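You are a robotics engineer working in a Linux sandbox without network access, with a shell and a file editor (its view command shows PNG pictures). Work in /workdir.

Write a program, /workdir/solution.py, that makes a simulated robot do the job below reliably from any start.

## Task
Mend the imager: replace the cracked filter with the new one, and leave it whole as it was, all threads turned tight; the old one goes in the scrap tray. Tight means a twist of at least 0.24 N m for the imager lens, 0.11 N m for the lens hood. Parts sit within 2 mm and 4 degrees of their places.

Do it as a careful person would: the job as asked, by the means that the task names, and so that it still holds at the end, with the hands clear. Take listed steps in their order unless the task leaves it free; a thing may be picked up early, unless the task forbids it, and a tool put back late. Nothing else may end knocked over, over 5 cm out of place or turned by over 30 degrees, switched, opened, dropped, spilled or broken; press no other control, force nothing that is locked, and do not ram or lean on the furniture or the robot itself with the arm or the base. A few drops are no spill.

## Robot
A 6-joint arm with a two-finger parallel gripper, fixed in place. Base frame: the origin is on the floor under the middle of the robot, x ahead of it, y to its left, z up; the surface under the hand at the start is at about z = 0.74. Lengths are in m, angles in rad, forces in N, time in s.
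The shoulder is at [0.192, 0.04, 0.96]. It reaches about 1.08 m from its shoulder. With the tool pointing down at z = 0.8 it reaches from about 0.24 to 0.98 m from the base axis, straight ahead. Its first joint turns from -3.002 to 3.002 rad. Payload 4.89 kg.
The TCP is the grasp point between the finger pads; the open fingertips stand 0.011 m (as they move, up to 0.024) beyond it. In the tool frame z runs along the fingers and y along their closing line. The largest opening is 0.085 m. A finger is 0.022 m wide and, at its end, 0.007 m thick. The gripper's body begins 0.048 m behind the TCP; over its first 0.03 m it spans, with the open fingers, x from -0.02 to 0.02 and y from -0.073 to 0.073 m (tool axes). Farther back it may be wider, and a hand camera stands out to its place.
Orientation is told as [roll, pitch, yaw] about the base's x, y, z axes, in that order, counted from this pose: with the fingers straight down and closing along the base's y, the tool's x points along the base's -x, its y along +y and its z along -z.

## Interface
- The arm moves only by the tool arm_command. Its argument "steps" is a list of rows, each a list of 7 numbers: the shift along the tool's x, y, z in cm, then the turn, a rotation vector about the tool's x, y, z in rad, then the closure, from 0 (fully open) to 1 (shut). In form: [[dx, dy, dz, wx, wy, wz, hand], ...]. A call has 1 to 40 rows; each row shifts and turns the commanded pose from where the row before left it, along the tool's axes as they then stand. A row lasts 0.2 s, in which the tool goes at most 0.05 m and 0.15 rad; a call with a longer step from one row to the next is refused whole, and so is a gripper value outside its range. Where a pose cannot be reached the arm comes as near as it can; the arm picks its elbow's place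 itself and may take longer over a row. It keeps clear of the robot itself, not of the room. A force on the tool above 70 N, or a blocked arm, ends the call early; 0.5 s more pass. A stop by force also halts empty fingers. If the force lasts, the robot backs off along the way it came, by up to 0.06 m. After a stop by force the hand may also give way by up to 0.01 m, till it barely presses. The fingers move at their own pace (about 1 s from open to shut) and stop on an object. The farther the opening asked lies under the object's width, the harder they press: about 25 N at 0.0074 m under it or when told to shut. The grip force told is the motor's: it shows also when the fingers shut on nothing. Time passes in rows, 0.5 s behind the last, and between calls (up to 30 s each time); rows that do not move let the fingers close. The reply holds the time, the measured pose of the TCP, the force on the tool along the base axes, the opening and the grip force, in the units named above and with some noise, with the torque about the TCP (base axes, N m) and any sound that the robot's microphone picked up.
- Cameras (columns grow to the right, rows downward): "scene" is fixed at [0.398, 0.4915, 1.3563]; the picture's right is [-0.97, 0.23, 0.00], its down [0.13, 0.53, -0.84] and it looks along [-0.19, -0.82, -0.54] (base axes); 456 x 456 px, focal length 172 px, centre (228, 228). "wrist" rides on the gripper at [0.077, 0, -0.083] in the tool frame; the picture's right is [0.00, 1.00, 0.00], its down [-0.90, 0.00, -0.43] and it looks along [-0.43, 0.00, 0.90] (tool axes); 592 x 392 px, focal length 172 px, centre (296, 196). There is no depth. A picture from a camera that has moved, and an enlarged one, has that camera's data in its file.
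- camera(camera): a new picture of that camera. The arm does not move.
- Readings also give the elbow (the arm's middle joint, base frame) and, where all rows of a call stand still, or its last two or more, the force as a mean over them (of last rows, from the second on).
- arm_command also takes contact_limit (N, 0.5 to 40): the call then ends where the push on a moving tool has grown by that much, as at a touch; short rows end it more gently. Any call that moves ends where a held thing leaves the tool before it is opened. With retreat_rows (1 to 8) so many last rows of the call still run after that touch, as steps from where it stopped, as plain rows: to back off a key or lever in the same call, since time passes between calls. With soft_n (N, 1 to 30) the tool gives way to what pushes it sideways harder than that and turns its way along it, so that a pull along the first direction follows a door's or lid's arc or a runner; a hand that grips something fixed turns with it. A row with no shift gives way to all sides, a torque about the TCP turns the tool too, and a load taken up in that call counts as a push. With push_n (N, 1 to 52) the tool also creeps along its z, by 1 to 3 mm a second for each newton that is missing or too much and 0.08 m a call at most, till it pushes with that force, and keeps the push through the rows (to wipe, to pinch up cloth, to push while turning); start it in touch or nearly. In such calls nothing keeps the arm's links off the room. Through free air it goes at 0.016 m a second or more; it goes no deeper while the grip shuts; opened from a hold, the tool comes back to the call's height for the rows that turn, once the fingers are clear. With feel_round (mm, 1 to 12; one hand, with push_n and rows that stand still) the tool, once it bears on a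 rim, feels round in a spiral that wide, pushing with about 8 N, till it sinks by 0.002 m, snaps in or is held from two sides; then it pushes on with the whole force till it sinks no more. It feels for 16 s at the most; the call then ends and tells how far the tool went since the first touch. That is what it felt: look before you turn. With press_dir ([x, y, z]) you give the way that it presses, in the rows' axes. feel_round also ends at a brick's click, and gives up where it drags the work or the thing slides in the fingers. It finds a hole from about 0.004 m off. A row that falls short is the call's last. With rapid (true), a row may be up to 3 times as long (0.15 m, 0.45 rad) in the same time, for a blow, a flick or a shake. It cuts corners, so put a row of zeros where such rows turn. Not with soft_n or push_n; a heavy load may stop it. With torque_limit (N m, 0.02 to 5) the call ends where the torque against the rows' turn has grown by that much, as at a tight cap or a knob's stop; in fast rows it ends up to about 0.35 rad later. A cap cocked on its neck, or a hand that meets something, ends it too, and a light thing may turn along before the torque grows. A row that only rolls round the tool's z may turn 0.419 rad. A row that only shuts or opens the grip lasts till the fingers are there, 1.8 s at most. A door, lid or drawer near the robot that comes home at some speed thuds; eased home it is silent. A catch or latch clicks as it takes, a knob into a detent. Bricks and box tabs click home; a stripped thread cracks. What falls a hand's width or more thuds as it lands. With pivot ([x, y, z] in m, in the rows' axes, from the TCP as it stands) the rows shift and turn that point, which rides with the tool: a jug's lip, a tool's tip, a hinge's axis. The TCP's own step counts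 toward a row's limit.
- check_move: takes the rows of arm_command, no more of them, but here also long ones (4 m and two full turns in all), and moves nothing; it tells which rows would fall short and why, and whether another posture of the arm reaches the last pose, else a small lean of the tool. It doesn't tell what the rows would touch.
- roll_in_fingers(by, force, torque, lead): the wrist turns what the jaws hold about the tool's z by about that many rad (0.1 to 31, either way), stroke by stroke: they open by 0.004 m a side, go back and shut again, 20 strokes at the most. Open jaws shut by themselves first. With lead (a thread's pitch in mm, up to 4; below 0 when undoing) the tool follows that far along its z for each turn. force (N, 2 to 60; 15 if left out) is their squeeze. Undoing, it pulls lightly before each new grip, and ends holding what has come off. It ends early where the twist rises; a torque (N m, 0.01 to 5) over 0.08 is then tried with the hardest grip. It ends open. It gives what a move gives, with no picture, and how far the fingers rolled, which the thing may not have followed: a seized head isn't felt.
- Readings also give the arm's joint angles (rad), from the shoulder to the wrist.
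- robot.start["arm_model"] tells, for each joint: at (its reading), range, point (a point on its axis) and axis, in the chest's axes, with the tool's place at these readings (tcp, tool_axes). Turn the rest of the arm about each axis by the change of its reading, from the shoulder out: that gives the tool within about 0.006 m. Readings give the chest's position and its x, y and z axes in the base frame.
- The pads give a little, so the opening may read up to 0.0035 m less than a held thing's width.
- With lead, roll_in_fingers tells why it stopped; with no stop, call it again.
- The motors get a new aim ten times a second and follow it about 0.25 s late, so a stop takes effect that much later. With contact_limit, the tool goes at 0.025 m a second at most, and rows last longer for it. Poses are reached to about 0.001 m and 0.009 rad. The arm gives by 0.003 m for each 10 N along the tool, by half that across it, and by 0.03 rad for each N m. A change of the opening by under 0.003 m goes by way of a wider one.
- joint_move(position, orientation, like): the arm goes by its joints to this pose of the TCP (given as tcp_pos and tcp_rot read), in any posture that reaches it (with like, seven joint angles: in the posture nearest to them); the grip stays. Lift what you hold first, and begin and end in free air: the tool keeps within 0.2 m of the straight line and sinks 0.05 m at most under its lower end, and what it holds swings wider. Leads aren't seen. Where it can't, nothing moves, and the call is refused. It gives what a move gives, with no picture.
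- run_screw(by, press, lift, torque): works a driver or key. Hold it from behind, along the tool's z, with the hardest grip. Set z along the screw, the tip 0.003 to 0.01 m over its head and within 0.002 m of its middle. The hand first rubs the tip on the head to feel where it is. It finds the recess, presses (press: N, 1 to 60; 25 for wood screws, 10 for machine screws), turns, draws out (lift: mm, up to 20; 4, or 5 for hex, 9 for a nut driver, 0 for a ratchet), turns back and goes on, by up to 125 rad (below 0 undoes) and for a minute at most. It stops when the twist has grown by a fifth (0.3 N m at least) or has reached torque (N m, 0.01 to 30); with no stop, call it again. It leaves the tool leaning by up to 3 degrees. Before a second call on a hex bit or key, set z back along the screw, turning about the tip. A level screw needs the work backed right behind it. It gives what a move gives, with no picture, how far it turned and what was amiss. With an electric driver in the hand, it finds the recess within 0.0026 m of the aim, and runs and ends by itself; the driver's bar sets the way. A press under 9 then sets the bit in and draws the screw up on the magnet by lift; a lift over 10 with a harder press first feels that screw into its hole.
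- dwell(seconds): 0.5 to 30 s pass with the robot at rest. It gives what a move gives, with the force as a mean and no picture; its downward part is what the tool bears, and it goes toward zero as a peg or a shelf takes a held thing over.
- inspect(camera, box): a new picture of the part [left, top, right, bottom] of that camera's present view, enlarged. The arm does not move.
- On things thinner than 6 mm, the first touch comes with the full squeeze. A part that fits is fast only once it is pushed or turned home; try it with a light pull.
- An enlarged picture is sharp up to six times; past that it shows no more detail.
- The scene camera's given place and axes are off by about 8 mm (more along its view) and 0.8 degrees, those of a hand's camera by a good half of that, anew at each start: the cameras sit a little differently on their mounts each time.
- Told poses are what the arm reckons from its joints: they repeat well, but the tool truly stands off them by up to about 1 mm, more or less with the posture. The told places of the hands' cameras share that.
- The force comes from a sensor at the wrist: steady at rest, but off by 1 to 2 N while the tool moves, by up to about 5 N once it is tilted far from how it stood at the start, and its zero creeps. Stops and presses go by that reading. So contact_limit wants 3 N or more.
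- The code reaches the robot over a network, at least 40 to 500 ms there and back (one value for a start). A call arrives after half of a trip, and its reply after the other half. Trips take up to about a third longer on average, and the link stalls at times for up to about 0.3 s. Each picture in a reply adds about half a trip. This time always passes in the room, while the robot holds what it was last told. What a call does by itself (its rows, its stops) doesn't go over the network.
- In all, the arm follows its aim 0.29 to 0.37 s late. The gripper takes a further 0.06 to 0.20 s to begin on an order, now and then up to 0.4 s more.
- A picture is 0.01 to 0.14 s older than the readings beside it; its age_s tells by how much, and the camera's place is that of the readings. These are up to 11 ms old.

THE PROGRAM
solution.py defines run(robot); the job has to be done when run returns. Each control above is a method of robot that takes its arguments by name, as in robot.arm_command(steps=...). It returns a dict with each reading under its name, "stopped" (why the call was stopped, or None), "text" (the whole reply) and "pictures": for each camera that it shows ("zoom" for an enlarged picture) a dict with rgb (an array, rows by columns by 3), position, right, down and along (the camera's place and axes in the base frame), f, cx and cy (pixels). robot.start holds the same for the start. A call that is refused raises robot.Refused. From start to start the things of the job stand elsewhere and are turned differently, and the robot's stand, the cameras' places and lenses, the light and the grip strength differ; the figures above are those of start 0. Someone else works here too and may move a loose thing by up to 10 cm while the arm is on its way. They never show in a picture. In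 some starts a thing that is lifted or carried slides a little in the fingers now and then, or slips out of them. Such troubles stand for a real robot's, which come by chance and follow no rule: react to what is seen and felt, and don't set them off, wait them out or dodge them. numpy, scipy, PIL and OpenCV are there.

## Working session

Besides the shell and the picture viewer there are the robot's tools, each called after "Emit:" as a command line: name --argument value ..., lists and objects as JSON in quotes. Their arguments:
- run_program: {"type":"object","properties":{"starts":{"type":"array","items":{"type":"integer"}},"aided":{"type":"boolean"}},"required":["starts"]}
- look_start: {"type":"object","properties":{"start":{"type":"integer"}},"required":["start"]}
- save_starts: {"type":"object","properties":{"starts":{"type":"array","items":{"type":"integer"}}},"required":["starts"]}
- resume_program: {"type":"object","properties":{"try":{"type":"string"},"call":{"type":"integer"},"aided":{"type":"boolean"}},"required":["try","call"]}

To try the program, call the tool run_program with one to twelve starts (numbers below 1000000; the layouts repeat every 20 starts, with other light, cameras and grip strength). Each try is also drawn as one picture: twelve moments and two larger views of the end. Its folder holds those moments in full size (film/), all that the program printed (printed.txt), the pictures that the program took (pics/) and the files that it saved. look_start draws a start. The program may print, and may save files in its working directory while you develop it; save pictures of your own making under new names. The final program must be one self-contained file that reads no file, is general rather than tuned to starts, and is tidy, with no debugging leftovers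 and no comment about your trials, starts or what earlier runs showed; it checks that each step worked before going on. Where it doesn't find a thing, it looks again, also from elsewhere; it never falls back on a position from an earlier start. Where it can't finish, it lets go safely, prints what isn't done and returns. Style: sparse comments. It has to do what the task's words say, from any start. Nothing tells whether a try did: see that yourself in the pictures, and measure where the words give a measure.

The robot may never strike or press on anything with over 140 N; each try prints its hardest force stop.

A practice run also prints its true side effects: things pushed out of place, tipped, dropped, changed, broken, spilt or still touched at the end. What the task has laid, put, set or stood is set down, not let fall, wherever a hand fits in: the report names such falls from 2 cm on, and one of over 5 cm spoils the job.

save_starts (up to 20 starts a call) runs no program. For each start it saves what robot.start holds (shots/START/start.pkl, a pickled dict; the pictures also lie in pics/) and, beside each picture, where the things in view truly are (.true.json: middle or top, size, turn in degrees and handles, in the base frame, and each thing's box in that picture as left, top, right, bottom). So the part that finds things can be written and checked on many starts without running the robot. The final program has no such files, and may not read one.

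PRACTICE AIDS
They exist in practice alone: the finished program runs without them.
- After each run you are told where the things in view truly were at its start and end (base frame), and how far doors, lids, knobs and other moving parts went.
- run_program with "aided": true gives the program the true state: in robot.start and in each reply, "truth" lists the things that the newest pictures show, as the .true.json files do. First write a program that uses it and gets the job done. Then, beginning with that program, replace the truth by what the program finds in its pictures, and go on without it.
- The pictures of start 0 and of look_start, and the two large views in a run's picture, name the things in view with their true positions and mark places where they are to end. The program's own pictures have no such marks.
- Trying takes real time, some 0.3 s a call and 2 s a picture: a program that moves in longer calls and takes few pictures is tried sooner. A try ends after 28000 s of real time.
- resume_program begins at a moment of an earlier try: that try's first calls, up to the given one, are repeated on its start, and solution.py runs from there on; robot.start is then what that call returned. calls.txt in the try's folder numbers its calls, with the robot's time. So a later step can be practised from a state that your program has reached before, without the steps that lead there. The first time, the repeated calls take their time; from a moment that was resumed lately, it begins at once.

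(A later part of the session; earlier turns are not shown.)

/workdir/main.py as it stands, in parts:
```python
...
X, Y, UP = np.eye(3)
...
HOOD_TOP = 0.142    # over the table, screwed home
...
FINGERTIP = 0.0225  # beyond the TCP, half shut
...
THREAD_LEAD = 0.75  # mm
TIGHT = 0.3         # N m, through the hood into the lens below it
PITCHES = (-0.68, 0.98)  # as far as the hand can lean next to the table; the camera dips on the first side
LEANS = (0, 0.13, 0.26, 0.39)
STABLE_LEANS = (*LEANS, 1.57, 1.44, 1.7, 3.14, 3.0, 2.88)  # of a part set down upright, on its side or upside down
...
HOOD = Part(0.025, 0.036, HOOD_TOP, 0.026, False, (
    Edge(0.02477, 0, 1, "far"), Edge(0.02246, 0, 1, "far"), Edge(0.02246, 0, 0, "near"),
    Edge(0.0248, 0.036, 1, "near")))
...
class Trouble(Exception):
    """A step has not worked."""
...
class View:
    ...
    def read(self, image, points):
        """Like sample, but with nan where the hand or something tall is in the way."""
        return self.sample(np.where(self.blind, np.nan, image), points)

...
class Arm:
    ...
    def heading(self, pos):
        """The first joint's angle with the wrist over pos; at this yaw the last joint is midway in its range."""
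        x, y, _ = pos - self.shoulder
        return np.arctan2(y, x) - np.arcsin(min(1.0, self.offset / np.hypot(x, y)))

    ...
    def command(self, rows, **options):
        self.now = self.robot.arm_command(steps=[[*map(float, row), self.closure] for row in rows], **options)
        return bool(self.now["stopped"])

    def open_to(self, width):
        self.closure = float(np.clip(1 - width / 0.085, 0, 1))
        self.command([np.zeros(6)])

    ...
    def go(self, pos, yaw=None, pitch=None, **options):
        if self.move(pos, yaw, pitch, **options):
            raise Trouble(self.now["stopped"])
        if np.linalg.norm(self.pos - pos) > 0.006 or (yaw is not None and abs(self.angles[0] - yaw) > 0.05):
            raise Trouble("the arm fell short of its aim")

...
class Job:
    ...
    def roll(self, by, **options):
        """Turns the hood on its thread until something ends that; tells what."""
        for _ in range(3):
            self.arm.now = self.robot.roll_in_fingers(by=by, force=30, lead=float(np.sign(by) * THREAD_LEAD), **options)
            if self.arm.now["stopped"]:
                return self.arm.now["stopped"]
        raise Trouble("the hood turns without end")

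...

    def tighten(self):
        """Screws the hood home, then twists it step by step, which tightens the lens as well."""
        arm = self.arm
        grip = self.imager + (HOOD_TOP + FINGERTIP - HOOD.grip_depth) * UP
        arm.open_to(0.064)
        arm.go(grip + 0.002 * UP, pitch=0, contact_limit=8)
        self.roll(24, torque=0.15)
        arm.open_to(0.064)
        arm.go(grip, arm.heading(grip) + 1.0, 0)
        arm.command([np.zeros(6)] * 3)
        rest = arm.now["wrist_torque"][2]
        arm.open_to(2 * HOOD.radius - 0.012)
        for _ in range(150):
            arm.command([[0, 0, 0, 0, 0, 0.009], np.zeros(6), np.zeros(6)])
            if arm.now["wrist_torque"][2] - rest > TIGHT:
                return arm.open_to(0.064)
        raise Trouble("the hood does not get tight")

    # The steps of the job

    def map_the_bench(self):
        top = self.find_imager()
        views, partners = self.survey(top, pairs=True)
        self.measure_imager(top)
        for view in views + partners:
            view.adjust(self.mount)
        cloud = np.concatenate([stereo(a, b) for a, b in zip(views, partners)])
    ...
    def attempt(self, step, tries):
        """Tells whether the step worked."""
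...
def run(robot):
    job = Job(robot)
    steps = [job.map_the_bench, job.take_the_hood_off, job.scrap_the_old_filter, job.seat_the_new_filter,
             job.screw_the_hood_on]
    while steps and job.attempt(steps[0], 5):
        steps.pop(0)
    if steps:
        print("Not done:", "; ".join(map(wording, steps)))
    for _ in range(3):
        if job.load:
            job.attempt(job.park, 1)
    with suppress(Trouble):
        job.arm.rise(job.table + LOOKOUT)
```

```bash
cd /workdir && cp main.py main_v4.py && python - <<'E'
s=open('main.py').read()
def rep(a,b):
    global s
    assert s.count(a)==1,a
    s=s.replace(a,b)
i=s.index('    def tighten(self):'); j=s.index('    # The steps of the job')
s=s[:i]+'''    def tighten(self):
        """Screws the hood home and twists it step by step, which tightens the lens as well; tries its hold."""
        def twist(by):
            arm.command([[0, 0, 0, 0, 0, by], np.zeros(6), np.zeros(6)])
            return arm.now["wrist_torque"][2]

        def wind_up():
            if not any(twist(0.009) - rest > TIGHT for _ in range(150)):
                raise Trouble("the hood does not get tight")

        arm, grip = self.arm, self.imager + (HOOD_TOP + FINGERTIP - HOOD.grip_depth) * UP
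        arm.open_to(0.064)
        arm.go(grip + 0.002 * UP, pitch=0, contact_limit=8)
        self.roll(24, torque=0.15)
        arm.open_to(0.064)
        arm.go(grip, arm.heading(grip) + 1.0, 0)
        rest = twist(0)
        arm.open_to(2 * HOOD.radius - 0.012)
        wind_up()
        hold = rest - twist(-0.05)
        wind_up()
        arm.open_to(0.064)
        if hold < HOLD:
            raise Trouble("the hood is slack just short of its stop, and is to be set on anew")

'''+s[j:]
rep('''TIGHT = 0.3         # N m, through the hood into the lens below it
''','''TIGHT = 0.3         # N m, through the hood into the lens below it
HOLD = 0.12         # N m, with which the hood must resist being turned back
''')
rep("job.attempt(steps[0], 5)","job.attempt(steps[0], 7)")
open('main.py','w').write(s)
E
cat main.py dev.py > solution.py
```

```text
(no output)
```

Emit:
run_program --starts '[303,312,317,319,311,309]' --aided true

```text
start 303: the program ran to its end; ended at 690 s after 232 calls; force stops 0; side effects: none; picture: runs/036_start303/film.png
truly, at the start (base frame, m): new filter middle [0.413, 0.515, 0.747], turned -130.0 degrees; lamp ring middle [0.444, 0.685, 0.803], turned -90.0 degrees; imager lens middle [0.444, 0.685, 0.832], turned -90.0 degrees; lens hood middle [0.444, 0.685, 0.864], turned -90.0 degrees
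truly, at the end (base frame, m): new filter middle [0.444, 0.685, 0.861], turned -132.0 degrees; lamp ring middle [0.444, 0.685, 0.803], turned -90.0 degrees; imager lens middle [0.444, 0.685, 0.832], turned -90.0 degrees; lens hood middle [0.444, 0.685, 0.864], turned 100.0 degrees; cracked filter middle [0.435, 0.861, 0.751], turned 116.0 degrees; scrap tray inside top [0.434, 0.86, 0.744], turned 90.0 degrees; scrap tray middle [0.434, 0.86, 0.753], turned -90.0 degrees; leaflet middle [0.766, 0.721, 0.873], turned -81.0 degrees
truly, parts that move: brown mailer left inner wall turns from 90 (shut) to 0 (open) degrees: 0 at the start, 0 to 0 on the way, 0 at the end; brown mailer left wall top turns from 90 (shut) to 0 (open) degrees: -0 at the start, -0 to -0 on the way, -0 at the end; brown mailer left lid wing turns from 90 (shut) to 0 (open) degrees: 0 at the start, 0 to 0 on the way, 0 at the end; brown mailer left back ear turns from 90 (shut) to 0 (open) degrees: 0 at the start, 0 to 0 on the way, 0 at the end; brown mailer left outer wall turns from 90 (shut) to 0 (open) degrees: -0 at the start, -0 to -0 on the way, -0 at the end; brown mailer left front ear turns from 90 (shut) to 0 (open) degrees: -0 at the start, -0 to -0 on the way, -0 at the end; brown mailer lid turns from 90 (shut) to 0 (open) degrees: -0 at the start, -0 to -0 on the way, -0 at the end; brown mailer back wall turns from 90 (shut) to 0 (open) degrees: -0 at the start, -0 to -0 on the way, -0 at the end
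Trouble while trying to screw the hood on: the hood is slack just short of its stop, and is to be set on anew

start 312: the program ran to its end; ended at 423 s after 166 calls; force stops 0; side effects: none; picture: runs/036_start312/film.png
truly, at the start (base frame, m): new filter middle [0.503, 0.517, 0.747], turned 150.0 degrees; lamp ring middle [0.494, 0.635, 0.803], turned -90.0 degrees; imager lens middle [0.494, 0.635, 0.832], turned -90.0 degrees; lens hood middle [0.494, 0.635, 0.864], turned -90.0 degrees; scrap tray inside top [0.398, 0.621, 0.744], turned 94.0 degrees; brown mailer left lid wing middle [0.592, 0.172, 0.741], turned to 0.0 degrees (shut 90.0, open 0.0); brown mailer lid middle [0.591, 0.065, 0.741], turned to -0.0 degrees (shut 90.0, open 0.0); brown mailer left back ear middle [0.513, 0.18, 0.741], turned to 0.0 degrees (shut 90.0, open 0.0); brown mailer tuck flap middle [0.664, 0.065, 0.741], turned to -0.0 degrees (shut 90.0, open 0.0); brown mailer back wall middle [0.515, 0.065, 0.741], turned to -0.0 degrees (shut 90.0, open 0.0); leaflet middle [0.853, 0.065, 0.873], turned -90.0 degrees; loan battery middle [0.564, 0.333, 0.753], turned -2.0 degrees; brown mailer left outer wall middle [0.438, 0.187, 0.741], turned to -0.0 degrees (shut 90.0, open 0.0); brown mailer left wall top middle [0.438, 0.215, 0.741], turned to -0.0 degrees (shut 90.0, open 0.0); brown mailer left inner wall middle [0.438, 0.243, 0.741], turned to 0.0 degrees (shut 90.0, open 0.0); brown mailer middle [0.438, 0.065, 0.741], turned -90.0 degrees
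truly, at the end (base frame, m): new filter middle [0.494, 0.635, 0.861], turned 150.0 degrees; lamp ring middle [0.494, 0.635, 0.803], turned -90.0 degrees; imager lens middle [0.494, 0.635, 0.832], turned -90.0 degrees; lens hood middle [0.494, 0.635, 0.864], turned -82.0 degrees; cracked filter middle [0.399, 0.622, 0.751], turned -135.0 degrees; scrap tray inside top [0.398, 0.621, 0.744], turned 94.0 degrees; scrap tray middle [0.398, 0.621, 0.753], turned -86.0 degrees; leaflet middle [0.712, 0.749, 0.873], turned -102.0 degrees
truly, parts that move: brown mailer left lid wing turns from 90 (shut) to 0 (open) degrees: 0 at the start, 0 to 0 on the way, 0 at the end; brown mailer lid turns from 90 (shut) to 0 (open) degrees: -0 at the start, -0 to -0 on the way, -0 at the end; brown mailer left back ear turns from 90 (shut) to 0 (open) degrees: 0 at the start, 0 to 0 on the way, 0 at the end; brown mailer tuck flap turns from 90 (shut) to 0 (open) degrees: -0 at the start, -0 to -0 on the way, -0 at the end; brown mailer back wall turns from 90 (shut) to 0 (open) degrees: -0 at the start, -0 to -0 on the way, -0 at the end; brown mailer left outer wall turns from 90 (shut) to 0 (open) degrees: -0 at the start, -0 to -0 on the way, -0 at the end; brown mailer left wall top turns from 90 (shut) to 0 (open) degrees: -0 at the start, -0 to -0 on the way, -0 at the end; brown mailer left inner wall turns from 90 (shut) to 0 (open) degrees: 0 at the start, 0 to 0 on the way, 0 at the end

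start 317: the program ran to its end; ended at 630 s after 235 calls; force stops 0; side effects: none; picture: runs/036_start317/film.png
truly, at the start (base frame, m): new filter middle [0.281, 0.67, 0.747], turned -130.0 degrees; lamp ring middle [0.394, 0.735, 0.803], turned -90.0 degrees; imager lens middle [0.394, 0.735, 0.832], turned -90.0 degrees; lens hood middle [0.394, 0.735, 0.864], turned -90.0 degrees; scrap tray inside top [0.384, 0.91, 0.744], turned 90.0 degrees; brown mailer back wall middle [0.415, 0.165, 0.741], turned to -0.0 degrees (shut 90.0, open 0.0); brown mailer lid middle [0.491, 0.165, 0.741], turned to -0.0 degrees (shut 90.0, open 0.0); brown mailer right back ear middle [0.413, 0.05, 0.741], turned to 0.0 degrees (shut 90.0, open 0.0); brown mailer middle [0.338, 0.165, 0.741], turned -90.0 degrees; brown mailer right lid wing middle [0.492, 0.058, 0.741], turned to 0.0 degrees (shut 90.0, open 0.0); brown mailer tuck flap middle [0.564, 0.165, 0.741], turned to -0.0 degrees (shut 90.0, open 0.0); brown mailer left lid wing middle [0.492, 0.272, 0.741], turned to 0.0 degrees (shut 90.0, open 0.0); brown mailer left back ear middle [0.413, 0.28, 0.741], turned to 0.0 degrees (shut 90.0, open 0.0); brown mailer right outer wall middle [0.338, 0.043, 0.741], turned to -0.0 degrees (shut 90.0, open 0.0); brown mailer right wall top middle [0.338, 0.015, 0.741], turned to -0.0 degrees (shut 90.0, open 0.0); brown mailer left outer wall middle [0.338, 0.287, 0.741], turned to -0.0 degrees (shut 90.0, open 0.0)
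truly, at the end (base frame, m): new filter middle [0.394, 0.735, 0.861], turned -133.0 degrees; lamp ring middle [0.394, 0.735, 0.803], turned -90.0 degrees; imager lens middle [0.394, 0.735, 0.832], turned -90.0 degrees; lens hood middle [0.394, 0.735, 0.864], turned -81.0 degrees; cracked filter middle [0.381, 0.909, 0.751], turned 104.0 degrees; scrap tray inside top [0.384, 0.91, 0.744], turned 90.0 degrees; leaflet middle [0.615, 0.804, 0.873], turned -70.0 degrees; scrap tray middle [0.384, 0.91, 0.753], turned -90.0 degrees
truly, parts that move: brown mailer back wall turns from 90 (shut) to 0 (open) degrees: -0 at the start, -0 to -0 on the way, -0 at the end; brown mailer lid turns from 90 (shut) to 0 (open) degrees: -0 at the start, -0 to -0 on the way, -0 at the end; brown mailer right back ear turns from 90 (shut) to 0 (open) degrees: 0 at the start, 0 to 0 on the way, 0 at the end; brown mailer right lid wing turns from 90 (shut) to 0 (open) degrees: 0 at the start, 0 to 0 on the way, 0 at the end; brown mailer tuck flap turns from 90 (shut) to 0 (open) degrees: -0 at the start, -0 to -0 on the way, -0 at the end; brown mailer left lid wing turns from 90 (shut) to 0 (open) degrees: 0 at the start, 0 to 0 on the way, 0 at the end; brown mailer left back ear turns from 90 (shut) to 0 (open) degrees: 0 at the start, 0 to 0 on the way, 0 at the end; brown mailer right outer wall turns from 90 (shut) to 0 (open) degrees: -0 at the start, -0 to -0 on the way, -0 at the end
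Trouble while trying to seat the new filter: stopped in row 7: the held thing left the tool; the commanded pos
Trouble while trying to seat the new filter: the new filter is not in the fingers

start 319: the program ran to its end; ended at 435 s after 183 calls; force stops 0; side effects: none; picture: runs/036_start319/film.png
truly, at the start (base frame, m): new filter middle [0.34, 0.475, 0.747], turned -70.0 degrees; lamp ring middle [0.444, 0.635, 0.803], turned -90.0 degrees; imager lens middle [0.444, 0.635, 0.832], turned -90.0 degrees; lens hood middle [0.444, 0.635, 0.864], turned -90.0 degrees; cracked filter middle [0.444, 0.635, 0.861], turned -90.0 degrees; scrap tray inside top [0.434, 0.81, 0.744], turned 90.0 degrees; loan battery middle [0.514, 0.333, 0.753], turned -2.0 degrees; brown mailer left inner wall middle [0.388, 0.243, 0.741], turned to 0.0 degrees (shut 90.0, open 0.0); brown mailer left wall top middle [0.388, 0.215, 0.741], turned to -0.0 degrees (shut 90.0, open 0.0); brown mailer left outer wall middle [0.388, 0.187, 0.741], turned to -0.0 degrees (shut 90.0, open 0.0); brown mailer left back ear middle [0.463, 0.18, 0.741], turned to 0.0 degrees (shut 90.0, open 0.0); brown mailer left front ear middle [0.313, 0.18, 0.741], turned to -0.0 degrees (shut 90.0, open 0.0); leaflet middle [0.654, 0.609, 0.873], turned -109.0 degrees; brown mailer left lid wing middle [0.542, 0.172, 0.741], turned to 0.0 degrees (shut 90.0, open 0.0)
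truly, at the end (base frame, m): new filter middle [0.444, 0.635, 0.861], turned -67.0 degrees; lamp ring middle [0.444, 0.635, 0.803], turned -90.0 degrees; imager lens middle [0.444, 0.635, 0.832], turned -90.0 degrees; lens hood middle [0.444, 0.635, 0.864], turned -168.0 degrees; cracked filter middle [0.433, 0.81, 0.751], turned -48.0 degrees; scrap tray inside top [0.434, 0.81, 0.744], turned 90.0 degrees; leaflet middle [0.654, 0.609, 0.873], turned -109.0 degrees; scrap tray middle [0.434, 0.81, 0.753], turned -90.0 degrees
truly, parts that move: brown mailer left inner wall turns from 90 (shut) to 0 (open) degrees: 0 at the start, 0 to 0 on the way, 0 at the end; brown mailer left wall top turns from 90 (shut) to 0 (open) degrees: -0 at the start, -0 to -0 on the way, -0 at the end; brown mailer left outer wall turns from 90 (shut) to 0 (open) degrees: -0 at the start, -0 to -0 on the way, -0 at the end; brown mailer left back ear turns from 90 (shut) to 0 (open) degrees: 0 at the start, 0 to 0 on the way, 0 at the end; brown mailer left front ear turns from 90 (shut) to 0 (open) degrees: -0 at the start, -0 to -0 on the way, -0 at the end; brown mailer left lid wing turns from 90 (shut) to 0 (open) degrees: 0 at the start, 0 to 0 on the way, 0 at the end; brown mailer front wall turns from 90 (shut) to 0 (open) degrees: 0 at the start, 0 to 0 on the way, 0 at the end

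start 311: the program ran to its end; ended at 682 s after 212 calls; force stops 0; side effects: none; picture: runs/036_start311/film.png
truly, at the start (base frame, m): new filter middle [0.507, 0.564, 0.747], turned 108.0 degrees; imager lens middle [0.394, 0.735, 0.832], turned -90.0 degrees; lens hood middle [0.394, 0.735, 0.864], turned -90.0 degrees; scrap tray inside top [0.271, 0.614, 0.744], turned 39.0 degrees
truly, at the end (base frame, m): new filter middle [0.394, 0.735, 0.861], turned 104.0 degrees; lamp ring middle [0.394, 0.735, 0.803], turned -90.0 degrees; imager lens middle [0.394, 0.735, 0.832], turned -90.0 degrees; lens hood middle [0.394, 0.735, 0.864], turned 35.0 degrees; cracked filter middle [0.271, 0.616, 0.751], turned 180.0 degrees; scrap tray inside top [0.271, 0.614, 0.744], turned 39.0 degrees; leaflet middle [0.569, 0.823, 0.873], turned -94.0 degrees; scrap tray middle [0.271, 0.614, 0.753], turned -141.0 degrees; loan battery middle [0.464, 0.433, 0.753], turned -2.0 degrees
truly, parts that move: brown mailer left inner wall turns from 90 (shut) to 0 (open) degrees: 0 at the start, 0 to 0 on the way, 0 at the end; brown mailer left front ear turns from 90 (shut) to 0 (open) degrees: -0 at the start, -0 to -0 on the way, -0 at the end; brown mailer left outer wall turns from 90 (shut) to 0 (open) degrees: -0 at the start, -0 to -0 on the way, -0 at the end; brown mailer left back ear turns from 90 (shut) to 0 (open) degrees: 0 at the start, 0 to 0 on the way, 0 at the end; brown mailer front wall turns from 90 (shut) to 0 (open) degrees: 0 at the start, 0 to 0 on the way, 0 at the end; brown mailer left wall top turns from 90 (shut) to 0 (open) degrees: -0 at the start, -0 to -0 on the way, -0 at the end; brown mailer left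 lid wing turns from 90 (shut) to 0 (open) degrees: 0 at the start, 0 to 0 on the way, 0 at the end; brown mailer lid turns from 90 (shut) to 0 (open) degrees: -0 at the start, -0 to -0 on the way, -0 at the end
Trouble while trying to screw the hood on: the hood is slack just short of its stop, and is to be set on anew

start 309: the program ran to its end; ended at 464 s after 198 calls; force stops 0; side effects: none; picture: runs/036_start309/film.png
truly, at the start (base frame, m): new filter middle [0.39, 0.747, 0.747], turned 91.0 degrees; lamp ring middle [0.494, 0.685, 0.803], turned -90.0 degrees; imager lens middle [0.494, 0.685, 0.832], turned -90.0 degrees; lens hood middle [0.494, 0.685, 0.864], turned -90.0 degrees; cracked filter middle [0.494, 0.685, 0.861], turned -90.0 degrees; scrap tray inside top [0.484, 0.86, 0.744], turned 90.0 degrees; loan battery middle [0.564, 0.383, 0.753], turned -2.0 degrees; brown mailer left inner wall middle [0.438, 0.293, 0.741], turned to 0.0 degrees (shut 90.0, open 0.0); brown mailer left wall top middle [0.438, 0.265, 0.741], turned to -0.0 degrees (shut 90.0, open 0.0); brown mailer left outer wall middle [0.438, 0.237, 0.741], turned to -0.0 degrees (shut 90.0, open 0.0); brown mailer left front ear middle [0.363, 0.23, 0.741], turned to -0.0 degrees (shut 90.0, open 0.0); brown mailer left back ear middle [0.513, 0.23, 0.741], turned to 0.0 degrees (shut 90.0, open 0.0); brown mailer left lid wing middle [0.592, 0.222, 0.741], turned to 0.0 degrees (shut 90.0, open 0.0); brown mailer middle [0.438, 0.115, 0.741], turned -90.0 degrees
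truly, at the end (base frame, m): new filter middle [0.494, 0.685, 0.861], turned 91.0 degrees; lamp ring middle [0.494, 0.685, 0.803], turned -90.0 degrees; imager lens middle [0.494, 0.685, 0.832], turned -90.0 degrees; lens hood middle [0.494, 0.685, 0.864], turned 83.0 degrees; cracked filter middle [0.484, 0.861, 0.751], turned 15.0 degrees; scrap tray inside top [0.484, 0.86, 0.744], turned 90.0 degrees; leaflet middle [0.719, 0.81, 0.873], turned -77.0 degrees; scrap tray middle [0.484, 0.86, 0.753], turned -90.0 degrees
truly, parts that move: brown mailer left inner wall turns from 90 (shut) to 0 (open) degrees: 0 at the start, 0 to 0 on the way, 0 at the end; brown mailer left wall top turns from 90 (shut) to 0 (open) degrees: -0 at the start, -0 to -0 on the way, -0 at the end; brown mailer left outer wall turns from 90 (shut) to 0 (open) degrees: -0 at the start, -0 to -0 on the way, -0 at the end; brown mailer left front ear turns from 90 (shut) to 0 (open) degrees: -0 at the start, -0 to -0 on the way, -0 at the end; brown mailer left back ear turns from 90 (shut) to 0 (open) degrees: 0 at the start, 0 to 0 on the way, 0 at the end; brown mailer left lid wing turns from 90 (shut) to 0 (open) degrees: 0 at the start, 0 to 0 on the way, 0 at the end; brown mailer lid turns from 90 (shut) to 0 (open) degrees: -0 at the start, -0 to -0 on the way, -0 at the end; brown mailer back wall turns from 90 (shut) to 0 (open) degrees: -0 at the start, -0 to -0 on the way, -0 at the end
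Trouble while trying to take the hood off: something is in the way of the hood
```

```bash
cd /workdir && ls && wc -l main.py solution.py && sed -n 1,330p main.py
```

```text
data.py
dev.py
devdrop.py
devfind.py
devhold.py
devhold_base.py
devprobe.py
edit1.py
edit2.py
edit3.py
edit4.py
edit5.py
edit6.py
ex1.py
ex10.py
ex2.py
ex3.py
ex4.py
ex5.py
ex6.py
ex7.py
ex8.py
ex9.py
find.py
lay.pkl
lay.py
lib.py
loads.py
main.py
main_v1.py
main_v2.py
main_v3.py
main_v4.py
pics
pl.py
runs
sheet.py
shots
show.py
sl.py
sm.py
solution.py
start0
t_a.py
t_b.py
t_c.py
t_cal.py
t_d.py
t_e.py
t_f.py
t_find.py
t_g.py
t_hand.py
t_map.py
t_prof.py
t_rad.py
t_st.py
t_un.py
t_vote.py
v
vis.py
  1193 main.py
  1265 solution.py
  2458 total
"""Replaces the imager's cracked filter: hood off, old filter to the scrap tray, new filter on, hood tight."""
import warnings
from collections import namedtuple
from contextlib import suppress
from functools import lru_cache, partial
from itertools import product

import cv2
import numpy as np
from scipy import ndimage
from scipy.optimize import least_squares
from scipy.spatial import cKDTree
from scipy.spatial.transform import Rotation

X, Y, UP = np.eye(3)
TABLE = 0.74        # first guess; a touch on the hood gives the true height
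HOOD_TOP = 0.142    # over the table, screwed home
FILTER_TOP = 0.128
TRAY = (0.11, 0.09, 0.026)
TRAY_FLOOR = 0.004
FINGERTIP = 0.0225  # beyond the TCP, half shut
LOOKOUT = 0.34      # a height of the TCP over the table that clears all that stands on it
NEAREST = 0.43      # to the base's axis that the raised hand comes without meeting the robot's body
MAPPED = 0.37       # round the imager, as far as tall things are known and no wall stands
ROAMED = 0.82       # round the base, likewise free at the lookout's height
GAP = 0.006         # between a part and each open finger
THREAD_LEAD = 0.75  # mm
TIGHT = 0.3         # N m, through the hood into the lens below it
HOLD = 0.12         # N m, with which the hood must resist being turned back
PITCHES = (-0.68, 0.98)  # as far as the hand can lean next to the table; the camera dips on the first side
LEANS = (0, 0.13, 0.26, 0.39)
STABLE_LEANS = (*LEANS, 1.57, 1.44, 1.7, 3.14, 3.0, 2.88)  # of a part set down upright, on its side or upside down

# A round edge of a part: how far under its top, how the shade steps outward (0: either way), on which side it shows.
Edge = namedtuple("Edge", "radius depth sign side")


class Part(namedtuple("Part", "radius height seat grip_depth red edges")):
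    @property
    def opening(self):
        return 2 * (self.radius + GAP)


HOOD = Part(0.025, 0.036, HOOD_TOP, 0.026, False, (
    Edge(0.02477, 0, 1, "far"), Edge(0.02246, 0, 1, "far"), Edge(0.02246, 0, 0, "near"),
    Edge(0.0248, 0.036, 1, "near")))
HOOD_RIM = HOOD._replace(edges=HOOD.edges[:3])
FILTER = Part(0.02, 0.014, FILTER_TOP, 0.0115, True, (
    Edge(0.0198, 0, -1, "far"), Edge(0.01517, 0, 1, "all"), Edge(0.0197, 0.014, -1, "near")))
PARTS = {"hood": HOOD, "old filter": FILTER, "new filter": FILTER}
Pose = namedtuple("Pose", "top axis share")
Load = namedtuple("Load", "name part pose")


class Trouble(Exception):
    """A step has not worked."""


def lattice(*spans):
    """The points of a grid; each span is (direction, from, to, step)."""
    points = np.zeros(3)
    for direction, low, high, step in spans:
        points = points[..., None, :] + np.arange(low, high + step / 2, step)[:, None] * direction
    return points


def square(centre, half, step):
    return centre + lattice((X, -half, half, step), (Y, -half, half, step))


def spokes(axis, count):
    side = np.cross(axis, X if abs(axis[0]) < 0.9 else Y)
    side /= np.linalg.norm(side)
    turn = np.arange(count) * 2 * np.pi / count
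    return np.outer(np.cos(turn), side) + np.outer(np.sin(turn), np.cross(axis, side))


def apart(a, b):
    return np.linalg.norm((a - b)[..., :2], axis=-1)


def wrap(angle):
    return (angle + np.pi) % (2 * np.pi) - np.pi


def peaks(points, score, spacing, least, most):
    points, score, found = points.reshape(-1, 3), np.nan_to_num(score, nan=-np.inf).ravel(), []
    while len(found) < most and score.max() > least:
        found.append(points[score.argmax()])
        score[apart(points, found[-1]) < spacing] = -np.inf
    return found


def tool_axes(yaw, pitch=0.0, roll=0.0):
    return Rotation.from_euler("xyz", [roll, pitch, yaw]).as_matrix() * [-1, 1, -1]


def between(a, b):
    """Tool poses, each of position, yaw and pitch, in small steps from a to b."""
    count = int(max(np.linalg.norm(b[0] - a[0]) / 0.015, abs(b[1] - a[1]) / 0.15, abs(b[2] - a[2]) / 0.1)) + 2
    return zip(*(np.linspace(start, end, count) for start, end in zip(a, b)))


class View:
    """A picture and its camera; mount is the camera's shift and turn off its told pose."""

    def __init__(self, picture, mount=np.zeros(6), on_hand=True):
        self.rgb = np.asarray(picture["rgb"], np.float32)
        self.f, self.middle = picture["f"], np.array([picture["cx"], picture["cy"]]) - 0.5
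        u, _, vt = np.linalg.svd(np.array([picture[k] for k in ("right", "down", "along")], float).T)
        self.told = np.array(picture["position"], float), u @ vt
        self.adjust(mount)
        rows, columns = np.indices(self.rgb.shape[:2])
        x, y = (columns - self.middle[0]) / self.f, (rows - self.middle[1]) / self.f
        self.blind = (on_hand & (y > 0.12) & (abs(x) < 0.5 + 1.2 * y)).astype(np.uint8)

    def adjust(self, mount):
        pos, axes = self.told
        self.pos = pos + axes @ mount[:3]
        self.axes = axes @ Rotation.from_rotvec(mount[3:]).as_matrix()

    def project(self, points):
        d = (points - self.pos) @ self.axes
        return self.middle + self.f * d[..., :2] / np.maximum(d[..., 2:], 1e-6)

    def rays(self, pixels):
        d = (pixels - self.middle) / self.f
        return np.concatenate([d, np.ones_like(d[..., :1])], -1) @ self.axes.T

    def on_plane(self, pixels, point, normal):
        d = self.rays(pixels)
        return self.pos + d * ((point - self.pos) @ normal / (d @ normal))[..., None]

    def sample(self, image, points):
        pixels = self.project(points).reshape(-1, 2)
        values = ndimage.map_coordinates(image, pixels.T[::-1], np.float32, order=1, cval=np.nan)
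        return values.reshape(points.shape[:-1])

    def read(self, image, points):
        """Like sample, but with nan where the hand or something tall is in the way."""
        return self.sample(np.where(self.blind, np.nan, image), points)

    def hide(self, points, radius):
        depth = (points - self.pos) @ self.axes[:, 2]
        for pixel, d in zip(self.project(points[depth > 0.03]), depth[depth > 0.03]):
            cv2.circle(self.blind, (int(pixel[0]), int(pixel[1])), int(self.f * radius / d), 1, -1)

    def shade(self, part, blur):
        image = self.rgb[..., 0] - self.rgb[..., 1] if part.red else self.rgb.mean(2)
        return cv2.GaussianBlur(image, (0, 0), blur)

    def likeness(self, part, blur):
        """An image that is higher by one or more on the part than round it."""
        red, green = (cv2.GaussianBlur(self.rgb[..., k], (0, 0), blur) for k in (0, 1))
        return 6 * (red - green) / (red + green + 20) if part.red else -2.5 * np.log(red + green + 20)


def rim_spokes(view, top, axis, edge, count):
    out = spokes(axis, count)
    toward = out @ (view.pos - top)
    return {"far": out[toward < 0.02], "near": out[toward > 0.035], "all": out}[edge.side]


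def rim_scores(view, part, tops, axis):
    pixel = np.linalg.norm(tops.mean(0) - view.pos) / view.f
    image, gap = view.shade(part, max(0.8, 0.0004 / pixel)), max(0.0011, 1.2 * pixel)
    steps = []
    for edge in part.edges:
        out, middles = rim_spokes(view, tops.mean(0), axis, edge, 36), tops[:, None] - edge.depth * axis
        inner, outer = (view.sample(image, middles + out * (edge.radius + k)) for k in (-gap, gap))
        step = np.tanh((outer - inner) / (30.0 if part.red else 3.0 + 0.3 * np.minimum(inner, outer)))
        steps.append(edge.sign * step if edge.sign else abs(step))
    return np.nan_to_num(np.hstack(steps)).mean(1)


def rim_edges(view, part, top, axis, reach=0.001):
    """Rows of (column, row, radius, depth): where the part's edges show near this pose."""
    image, offsets, rows = view.shade(part, 0.9), np.linspace(-reach, reach, 41), []
    for edge in part.edges:
        out, middle = rim_spokes(view, top, axis, edge, 120), top - edge.depth * axis
        profile = view.sample(image, middle + out[:, None] * (edge.radius + offsets)[:, None])
        slope = np.nan_to_num(ndimage.gaussian_filter1d(profile, 1.5, axis=1, order=1))
        slope = (edge.sign * slope).clip(0) if edge.sign else abs(slope)
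        k = slope.argmax(1)
        good = (k > 1) & (k < 39) & (slope.sum(1) > (12 if part.red else 4))
        weight = (slope - 0.6 * slope.max(1, keepdims=True)).clip(0) * (abs(np.arange(41) - k[:, None]) <= 6)
        found = edge.radius + weight[good] @ offsets / weight[good].sum(1)
        pixels = view.project(middle + out[good] * found[:, None])
        rows.append(np.hstack([pixels, np.tile(edge[:2], (len(pixels), 1))]))
    return np.concatenate(rows)


def rim_misfit(view, edges, top, axis):
    """In mm."""
    middles = top - edges[:, 3:] * axis
    return 1000 * (np.linalg.norm(view.on_plane(edges[:, :2], middles, axis) - middles, axis=1) - edges[:, 2])


def rim_fit(view, part, top, axis, shifts, turns):
    """Refines a pose along these shifts and about these turns; share tells how much of the rim fits."""
    shifts, turns = np.reshape(shifts, (-1, 3)), np.reshape(turns, (-1, 3))

    def pose(x):
        turn = Rotation.from_rotvec(x[len(shifts):] @ turns / 20)
        return top + x[:len(shifts)] @ shifts / 1000, turn.apply(axis)

    x = np.zeros(len(shifts) + len(turns))
    for reach in (0.0015, 0.0012, 0.001):
        edges = rim_edges(view, part, *pose(x), reach)
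        if len(edges) < 30:
            return Pose(top, axis, 0.0)
        x = least_squares(lambda y: rim_misfit(view, edges, *pose(y)), x, loss="cauchy", f_scale=0.25).x
    wanted = sum(len(rim_spokes(view, *pose(x), edge, 120)) for edge in part.edges)
    return Pose(*pose(x), (abs(rim_misfit(view, edges, *pose(x))) < 0.4).sum() / wanted)


def find_rim(view, part, tops, axes, shifts, turns=()):
    """The best fit of the part's top face among these places and axes."""
    tops = tops.reshape(-1, 3)
    scores, fits = np.array([rim_scores(view, part, tops, axis) for axis in axes]), []
    for _ in range(5):
        a, k = np.unravel_index(scores.argmax(), scores.shape)
        fits.append(rim_fit(view, part, tops[k], axes[a], shifts, turns))
        scores[a, np.linalg.norm(tops - tops[k], axis=1) < 0.004] = -1
        if fits[-1].share > 0.9:
            break
    return max(fits, key=lambda fit: fit.share)


def find_upright(view, part, guess, reach, depth, step=0.001):
    sight = (guess - view.pos) / abs(guess[2] - view.pos[2])
    tops = square(guess, reach, step)[..., None, :] + lattice((sight, -depth, depth, 3 * step))
    return find_rim(view, part, tops, [UP], np.eye(3) if depth else [X, Y])


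def calibrate(views, tops, height):
    """The hand camera's mount and the hood's top, from views all round of that top at a known height."""
    def misfit(x):
        for view in views:
            view.adjust(x[:6] / 1000)
        rims = [rim_misfit(v, e, np.append(x[6:] / 1000, height), UP) for v, e in zip(views, edges)]
        return np.concatenate(rims + [x[:6] / 20])

    edges = [rim_edges(view, HOOD_RIM, top, UP) for view, top in zip(views, tops)]
    x = least_squares(misfit, np.append(np.zeros(6), 1000 * np.mean(tops, 0)[:2])).x
    x = least_squares(misfit, x, loss="cauchy", f_scale=0.25).x
    edges = [rim_edges(view, HOOD_RIM, np.append(x[6:] / 1000, height), UP) for view in views]
    x = least_squares(misfit, x, loss="cauchy", f_scale=0.25).x
    if np.median(abs(misfit(x))) > 0.25:
        raise Trouble("the views of the hood disagree")
    return x[:6] / 1000, np.append(x[6:] / 1000, height)


def outline_scores(view, image, part, middles, axis, gap):
    """How well the outline of the part, lying with this axis, shows round each of these middles."""
    sight = view.pos - middles.mean(0)
    out = spokes(sight / np.linalg.norm(sight), 32) + sight * part.radius / (sight @ sight)
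    along = out @ axis
    across = out - np.outer(along, axis)
    outline = part.radius * across / np.linalg.norm(across, axis=1, keepdims=True).clip(0.12)
    outline = middles[:, None] + outline + np.outer(np.clip(along / 0.12, -1, 1), axis) * part.height / 2
    inner, outer = (view.sample(image, outline + k * out) for k in (-gap, gap))
    return np.nan_to_num(np.tanh(inner - outer)).mean(1)


def find_lying(views, part, place):
    """The pose of the part near the place, however it lies, from its outline in several views; top or bottom up."""
    def best(middles, axes, gap):
        images = [view.likeness(part, gap * view.f / np.linalg.norm(place - view.pos) / 2) for view in views]
        scores = np.array([np.mean([outline_scores(view, image, part, middles, axis, gap)
                                    for view, image in zip(views, images)], 0) for axis in axes])
        order = np.argsort(-scores.max(1))
        return [(scores[k].max(), middles[scores[k].argmax()], axes[k]) for k in order]

    def refine(middle, axis):
        for step, turn, gap in ((2e-3, 0.2, 2e-3), (1e-3, 0.12, 1.4e-3), (5e-4, 0.06, 1e-3), (3e-4, 0.03, 1e-3)):
            middles = middle + lattice(*[(way, -2 * step, 2 * step, step) for way in np.eye(3)]).reshape(-1, 3)
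            axes = np.vstack([axis, np.cos(turn) * axis + np.sin(turn) * spokes(axis, 8)])
            score, middle, axis = best(middles, axes, gap)[0]
        axis = UP if axis[2] > np.cos(0.13) else axis
        return Pose(middle + axis * part.height / 2, axis, score)

    middles = square(place, 0.024, 0.004)[..., None, :] + lattice((UP, -0.5 * part.height - 0.004, 0.024, 0.004))
    tilts = (0, 1), (0.35, 6), (0.7, 11), (1.1, 16), (1.5, 18)
    axes = [np.cos(tilt) * UP + np.sin(tilt) * out for tilt, count in tilts for out in spokes(UP, count)]
    poses = [refine(middle, axis) for _, middle, axis in best(middles.reshape(-1, 3), axes, 0.003)[:4]]
    return max(poses, key=lambda pose: pose.share)


def facing(view, pose):
    sight = view.pos - pose.top
    return pose.axis @ sight / np.linalg.norm(sight)


def flipped(part, pose):
    return Pose(pose.top - part.height * pose.axis, -pose.axis, pose.share)


def right_way(views, part, pose):
    """The pose with its top at the true top: the filter's glass is at that end, the hood's ribs at the other."""
    view, pose = min(product(views, (pose, flipped(part, pose))), key=lambda pair: abs(facing(*pair) - 0.6))
    toward = view.pos - pose.top - pose.axis * ((view.pos - pose.top) @ pose.axis)
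    toward, turn = toward / np.linalg.norm(toward), np.linspace(-0.7, 0.7, 80)[:, None, None]
    near = np.cos(turn) * toward + np.sin(turn) * np.cross(toward, pose.axis)
    band = pose.top + lattice((-pose.axis, 0.004, 0.007, 0.0005))
    if part.red:
        red, green = (np.median(view.sample(view.rgb[..., k], band - part.edges[1].radius * near)) for k in (0, 1))
        return pose if green > 0.27 * red else flipped(part, pose)
    walls = [view.sample(view.rgb.mean(2), band - depth * pose.axis + part.radius * near).mean(1)
             for depth in (0, part.height - 0.011)]
    ribs = [np.mean(abs(ndimage.gaussian_filter1d(wall, 1) - ndimage.gaussian_filter1d(wall, 4))) for wall in walls]
    return pose if ribs[0] < ribs[1] else flipped(part, pose)


def mistaken(views, name, pose):
    """Whether a filter whose top shows is the other one."""
    view = max(views, key=lambda view: facing(view, pose))
    return PARTS[name].red and facing(view, pose) > 0.6 and cracked(view, pose) != (name == "old filter")


def cracked(view, pose):
    """Whether fine light lines cross the filter's glass."""
    a, b = spokes(pose.axis, 4)[:2]
    grid = lattice((a, -0.016, 0.016, 0.00025), (b, -0.016, 0.016, 0.00025))
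    glass = view.sample(cv2.GaussianBlur(view.rgb[..., 1], (0, 0), 0.8), pose.top - 0.002 * pose.axis + grid)
    lines = cv2.morphologyEx(np.nan_to_num(glass), cv2.MORPH_TOPHAT, np.ones((9, 9)))
    return np.percentile(lines[np.linalg.norm(grid, axis=-1) < 0.008], 95) > 15


def imager_votes(view, spots):
```

```bash
cd /workdir && ls runs | tail -20; grep -n -i "twist\|hold" runs/036_start312/log.txt | tail -30
```

```text
025_start410
025_start414
025_start416
025_start418
026_start405
027_start405
028_start317
029_start319
030_start317
031_start317
032_start317
033_start317
034_start77
035_start311
036_start303
036_start309
036_start311
036_start312
036_start317
036_start319
132: [141] t=382.1 roll_in_fingers stopped: the twist at the wrist rose to the torque asked for F=[0.1, 0.1, -0.8] p=[0.4935, 0.6354, 0.881] w=0.074
134:twist 0.03 0.03 0.03 0.18 0.17 0.19 0.18 0.36 -0.18 -0.03 0.2 0.22 0.21 0.28 0.51
```

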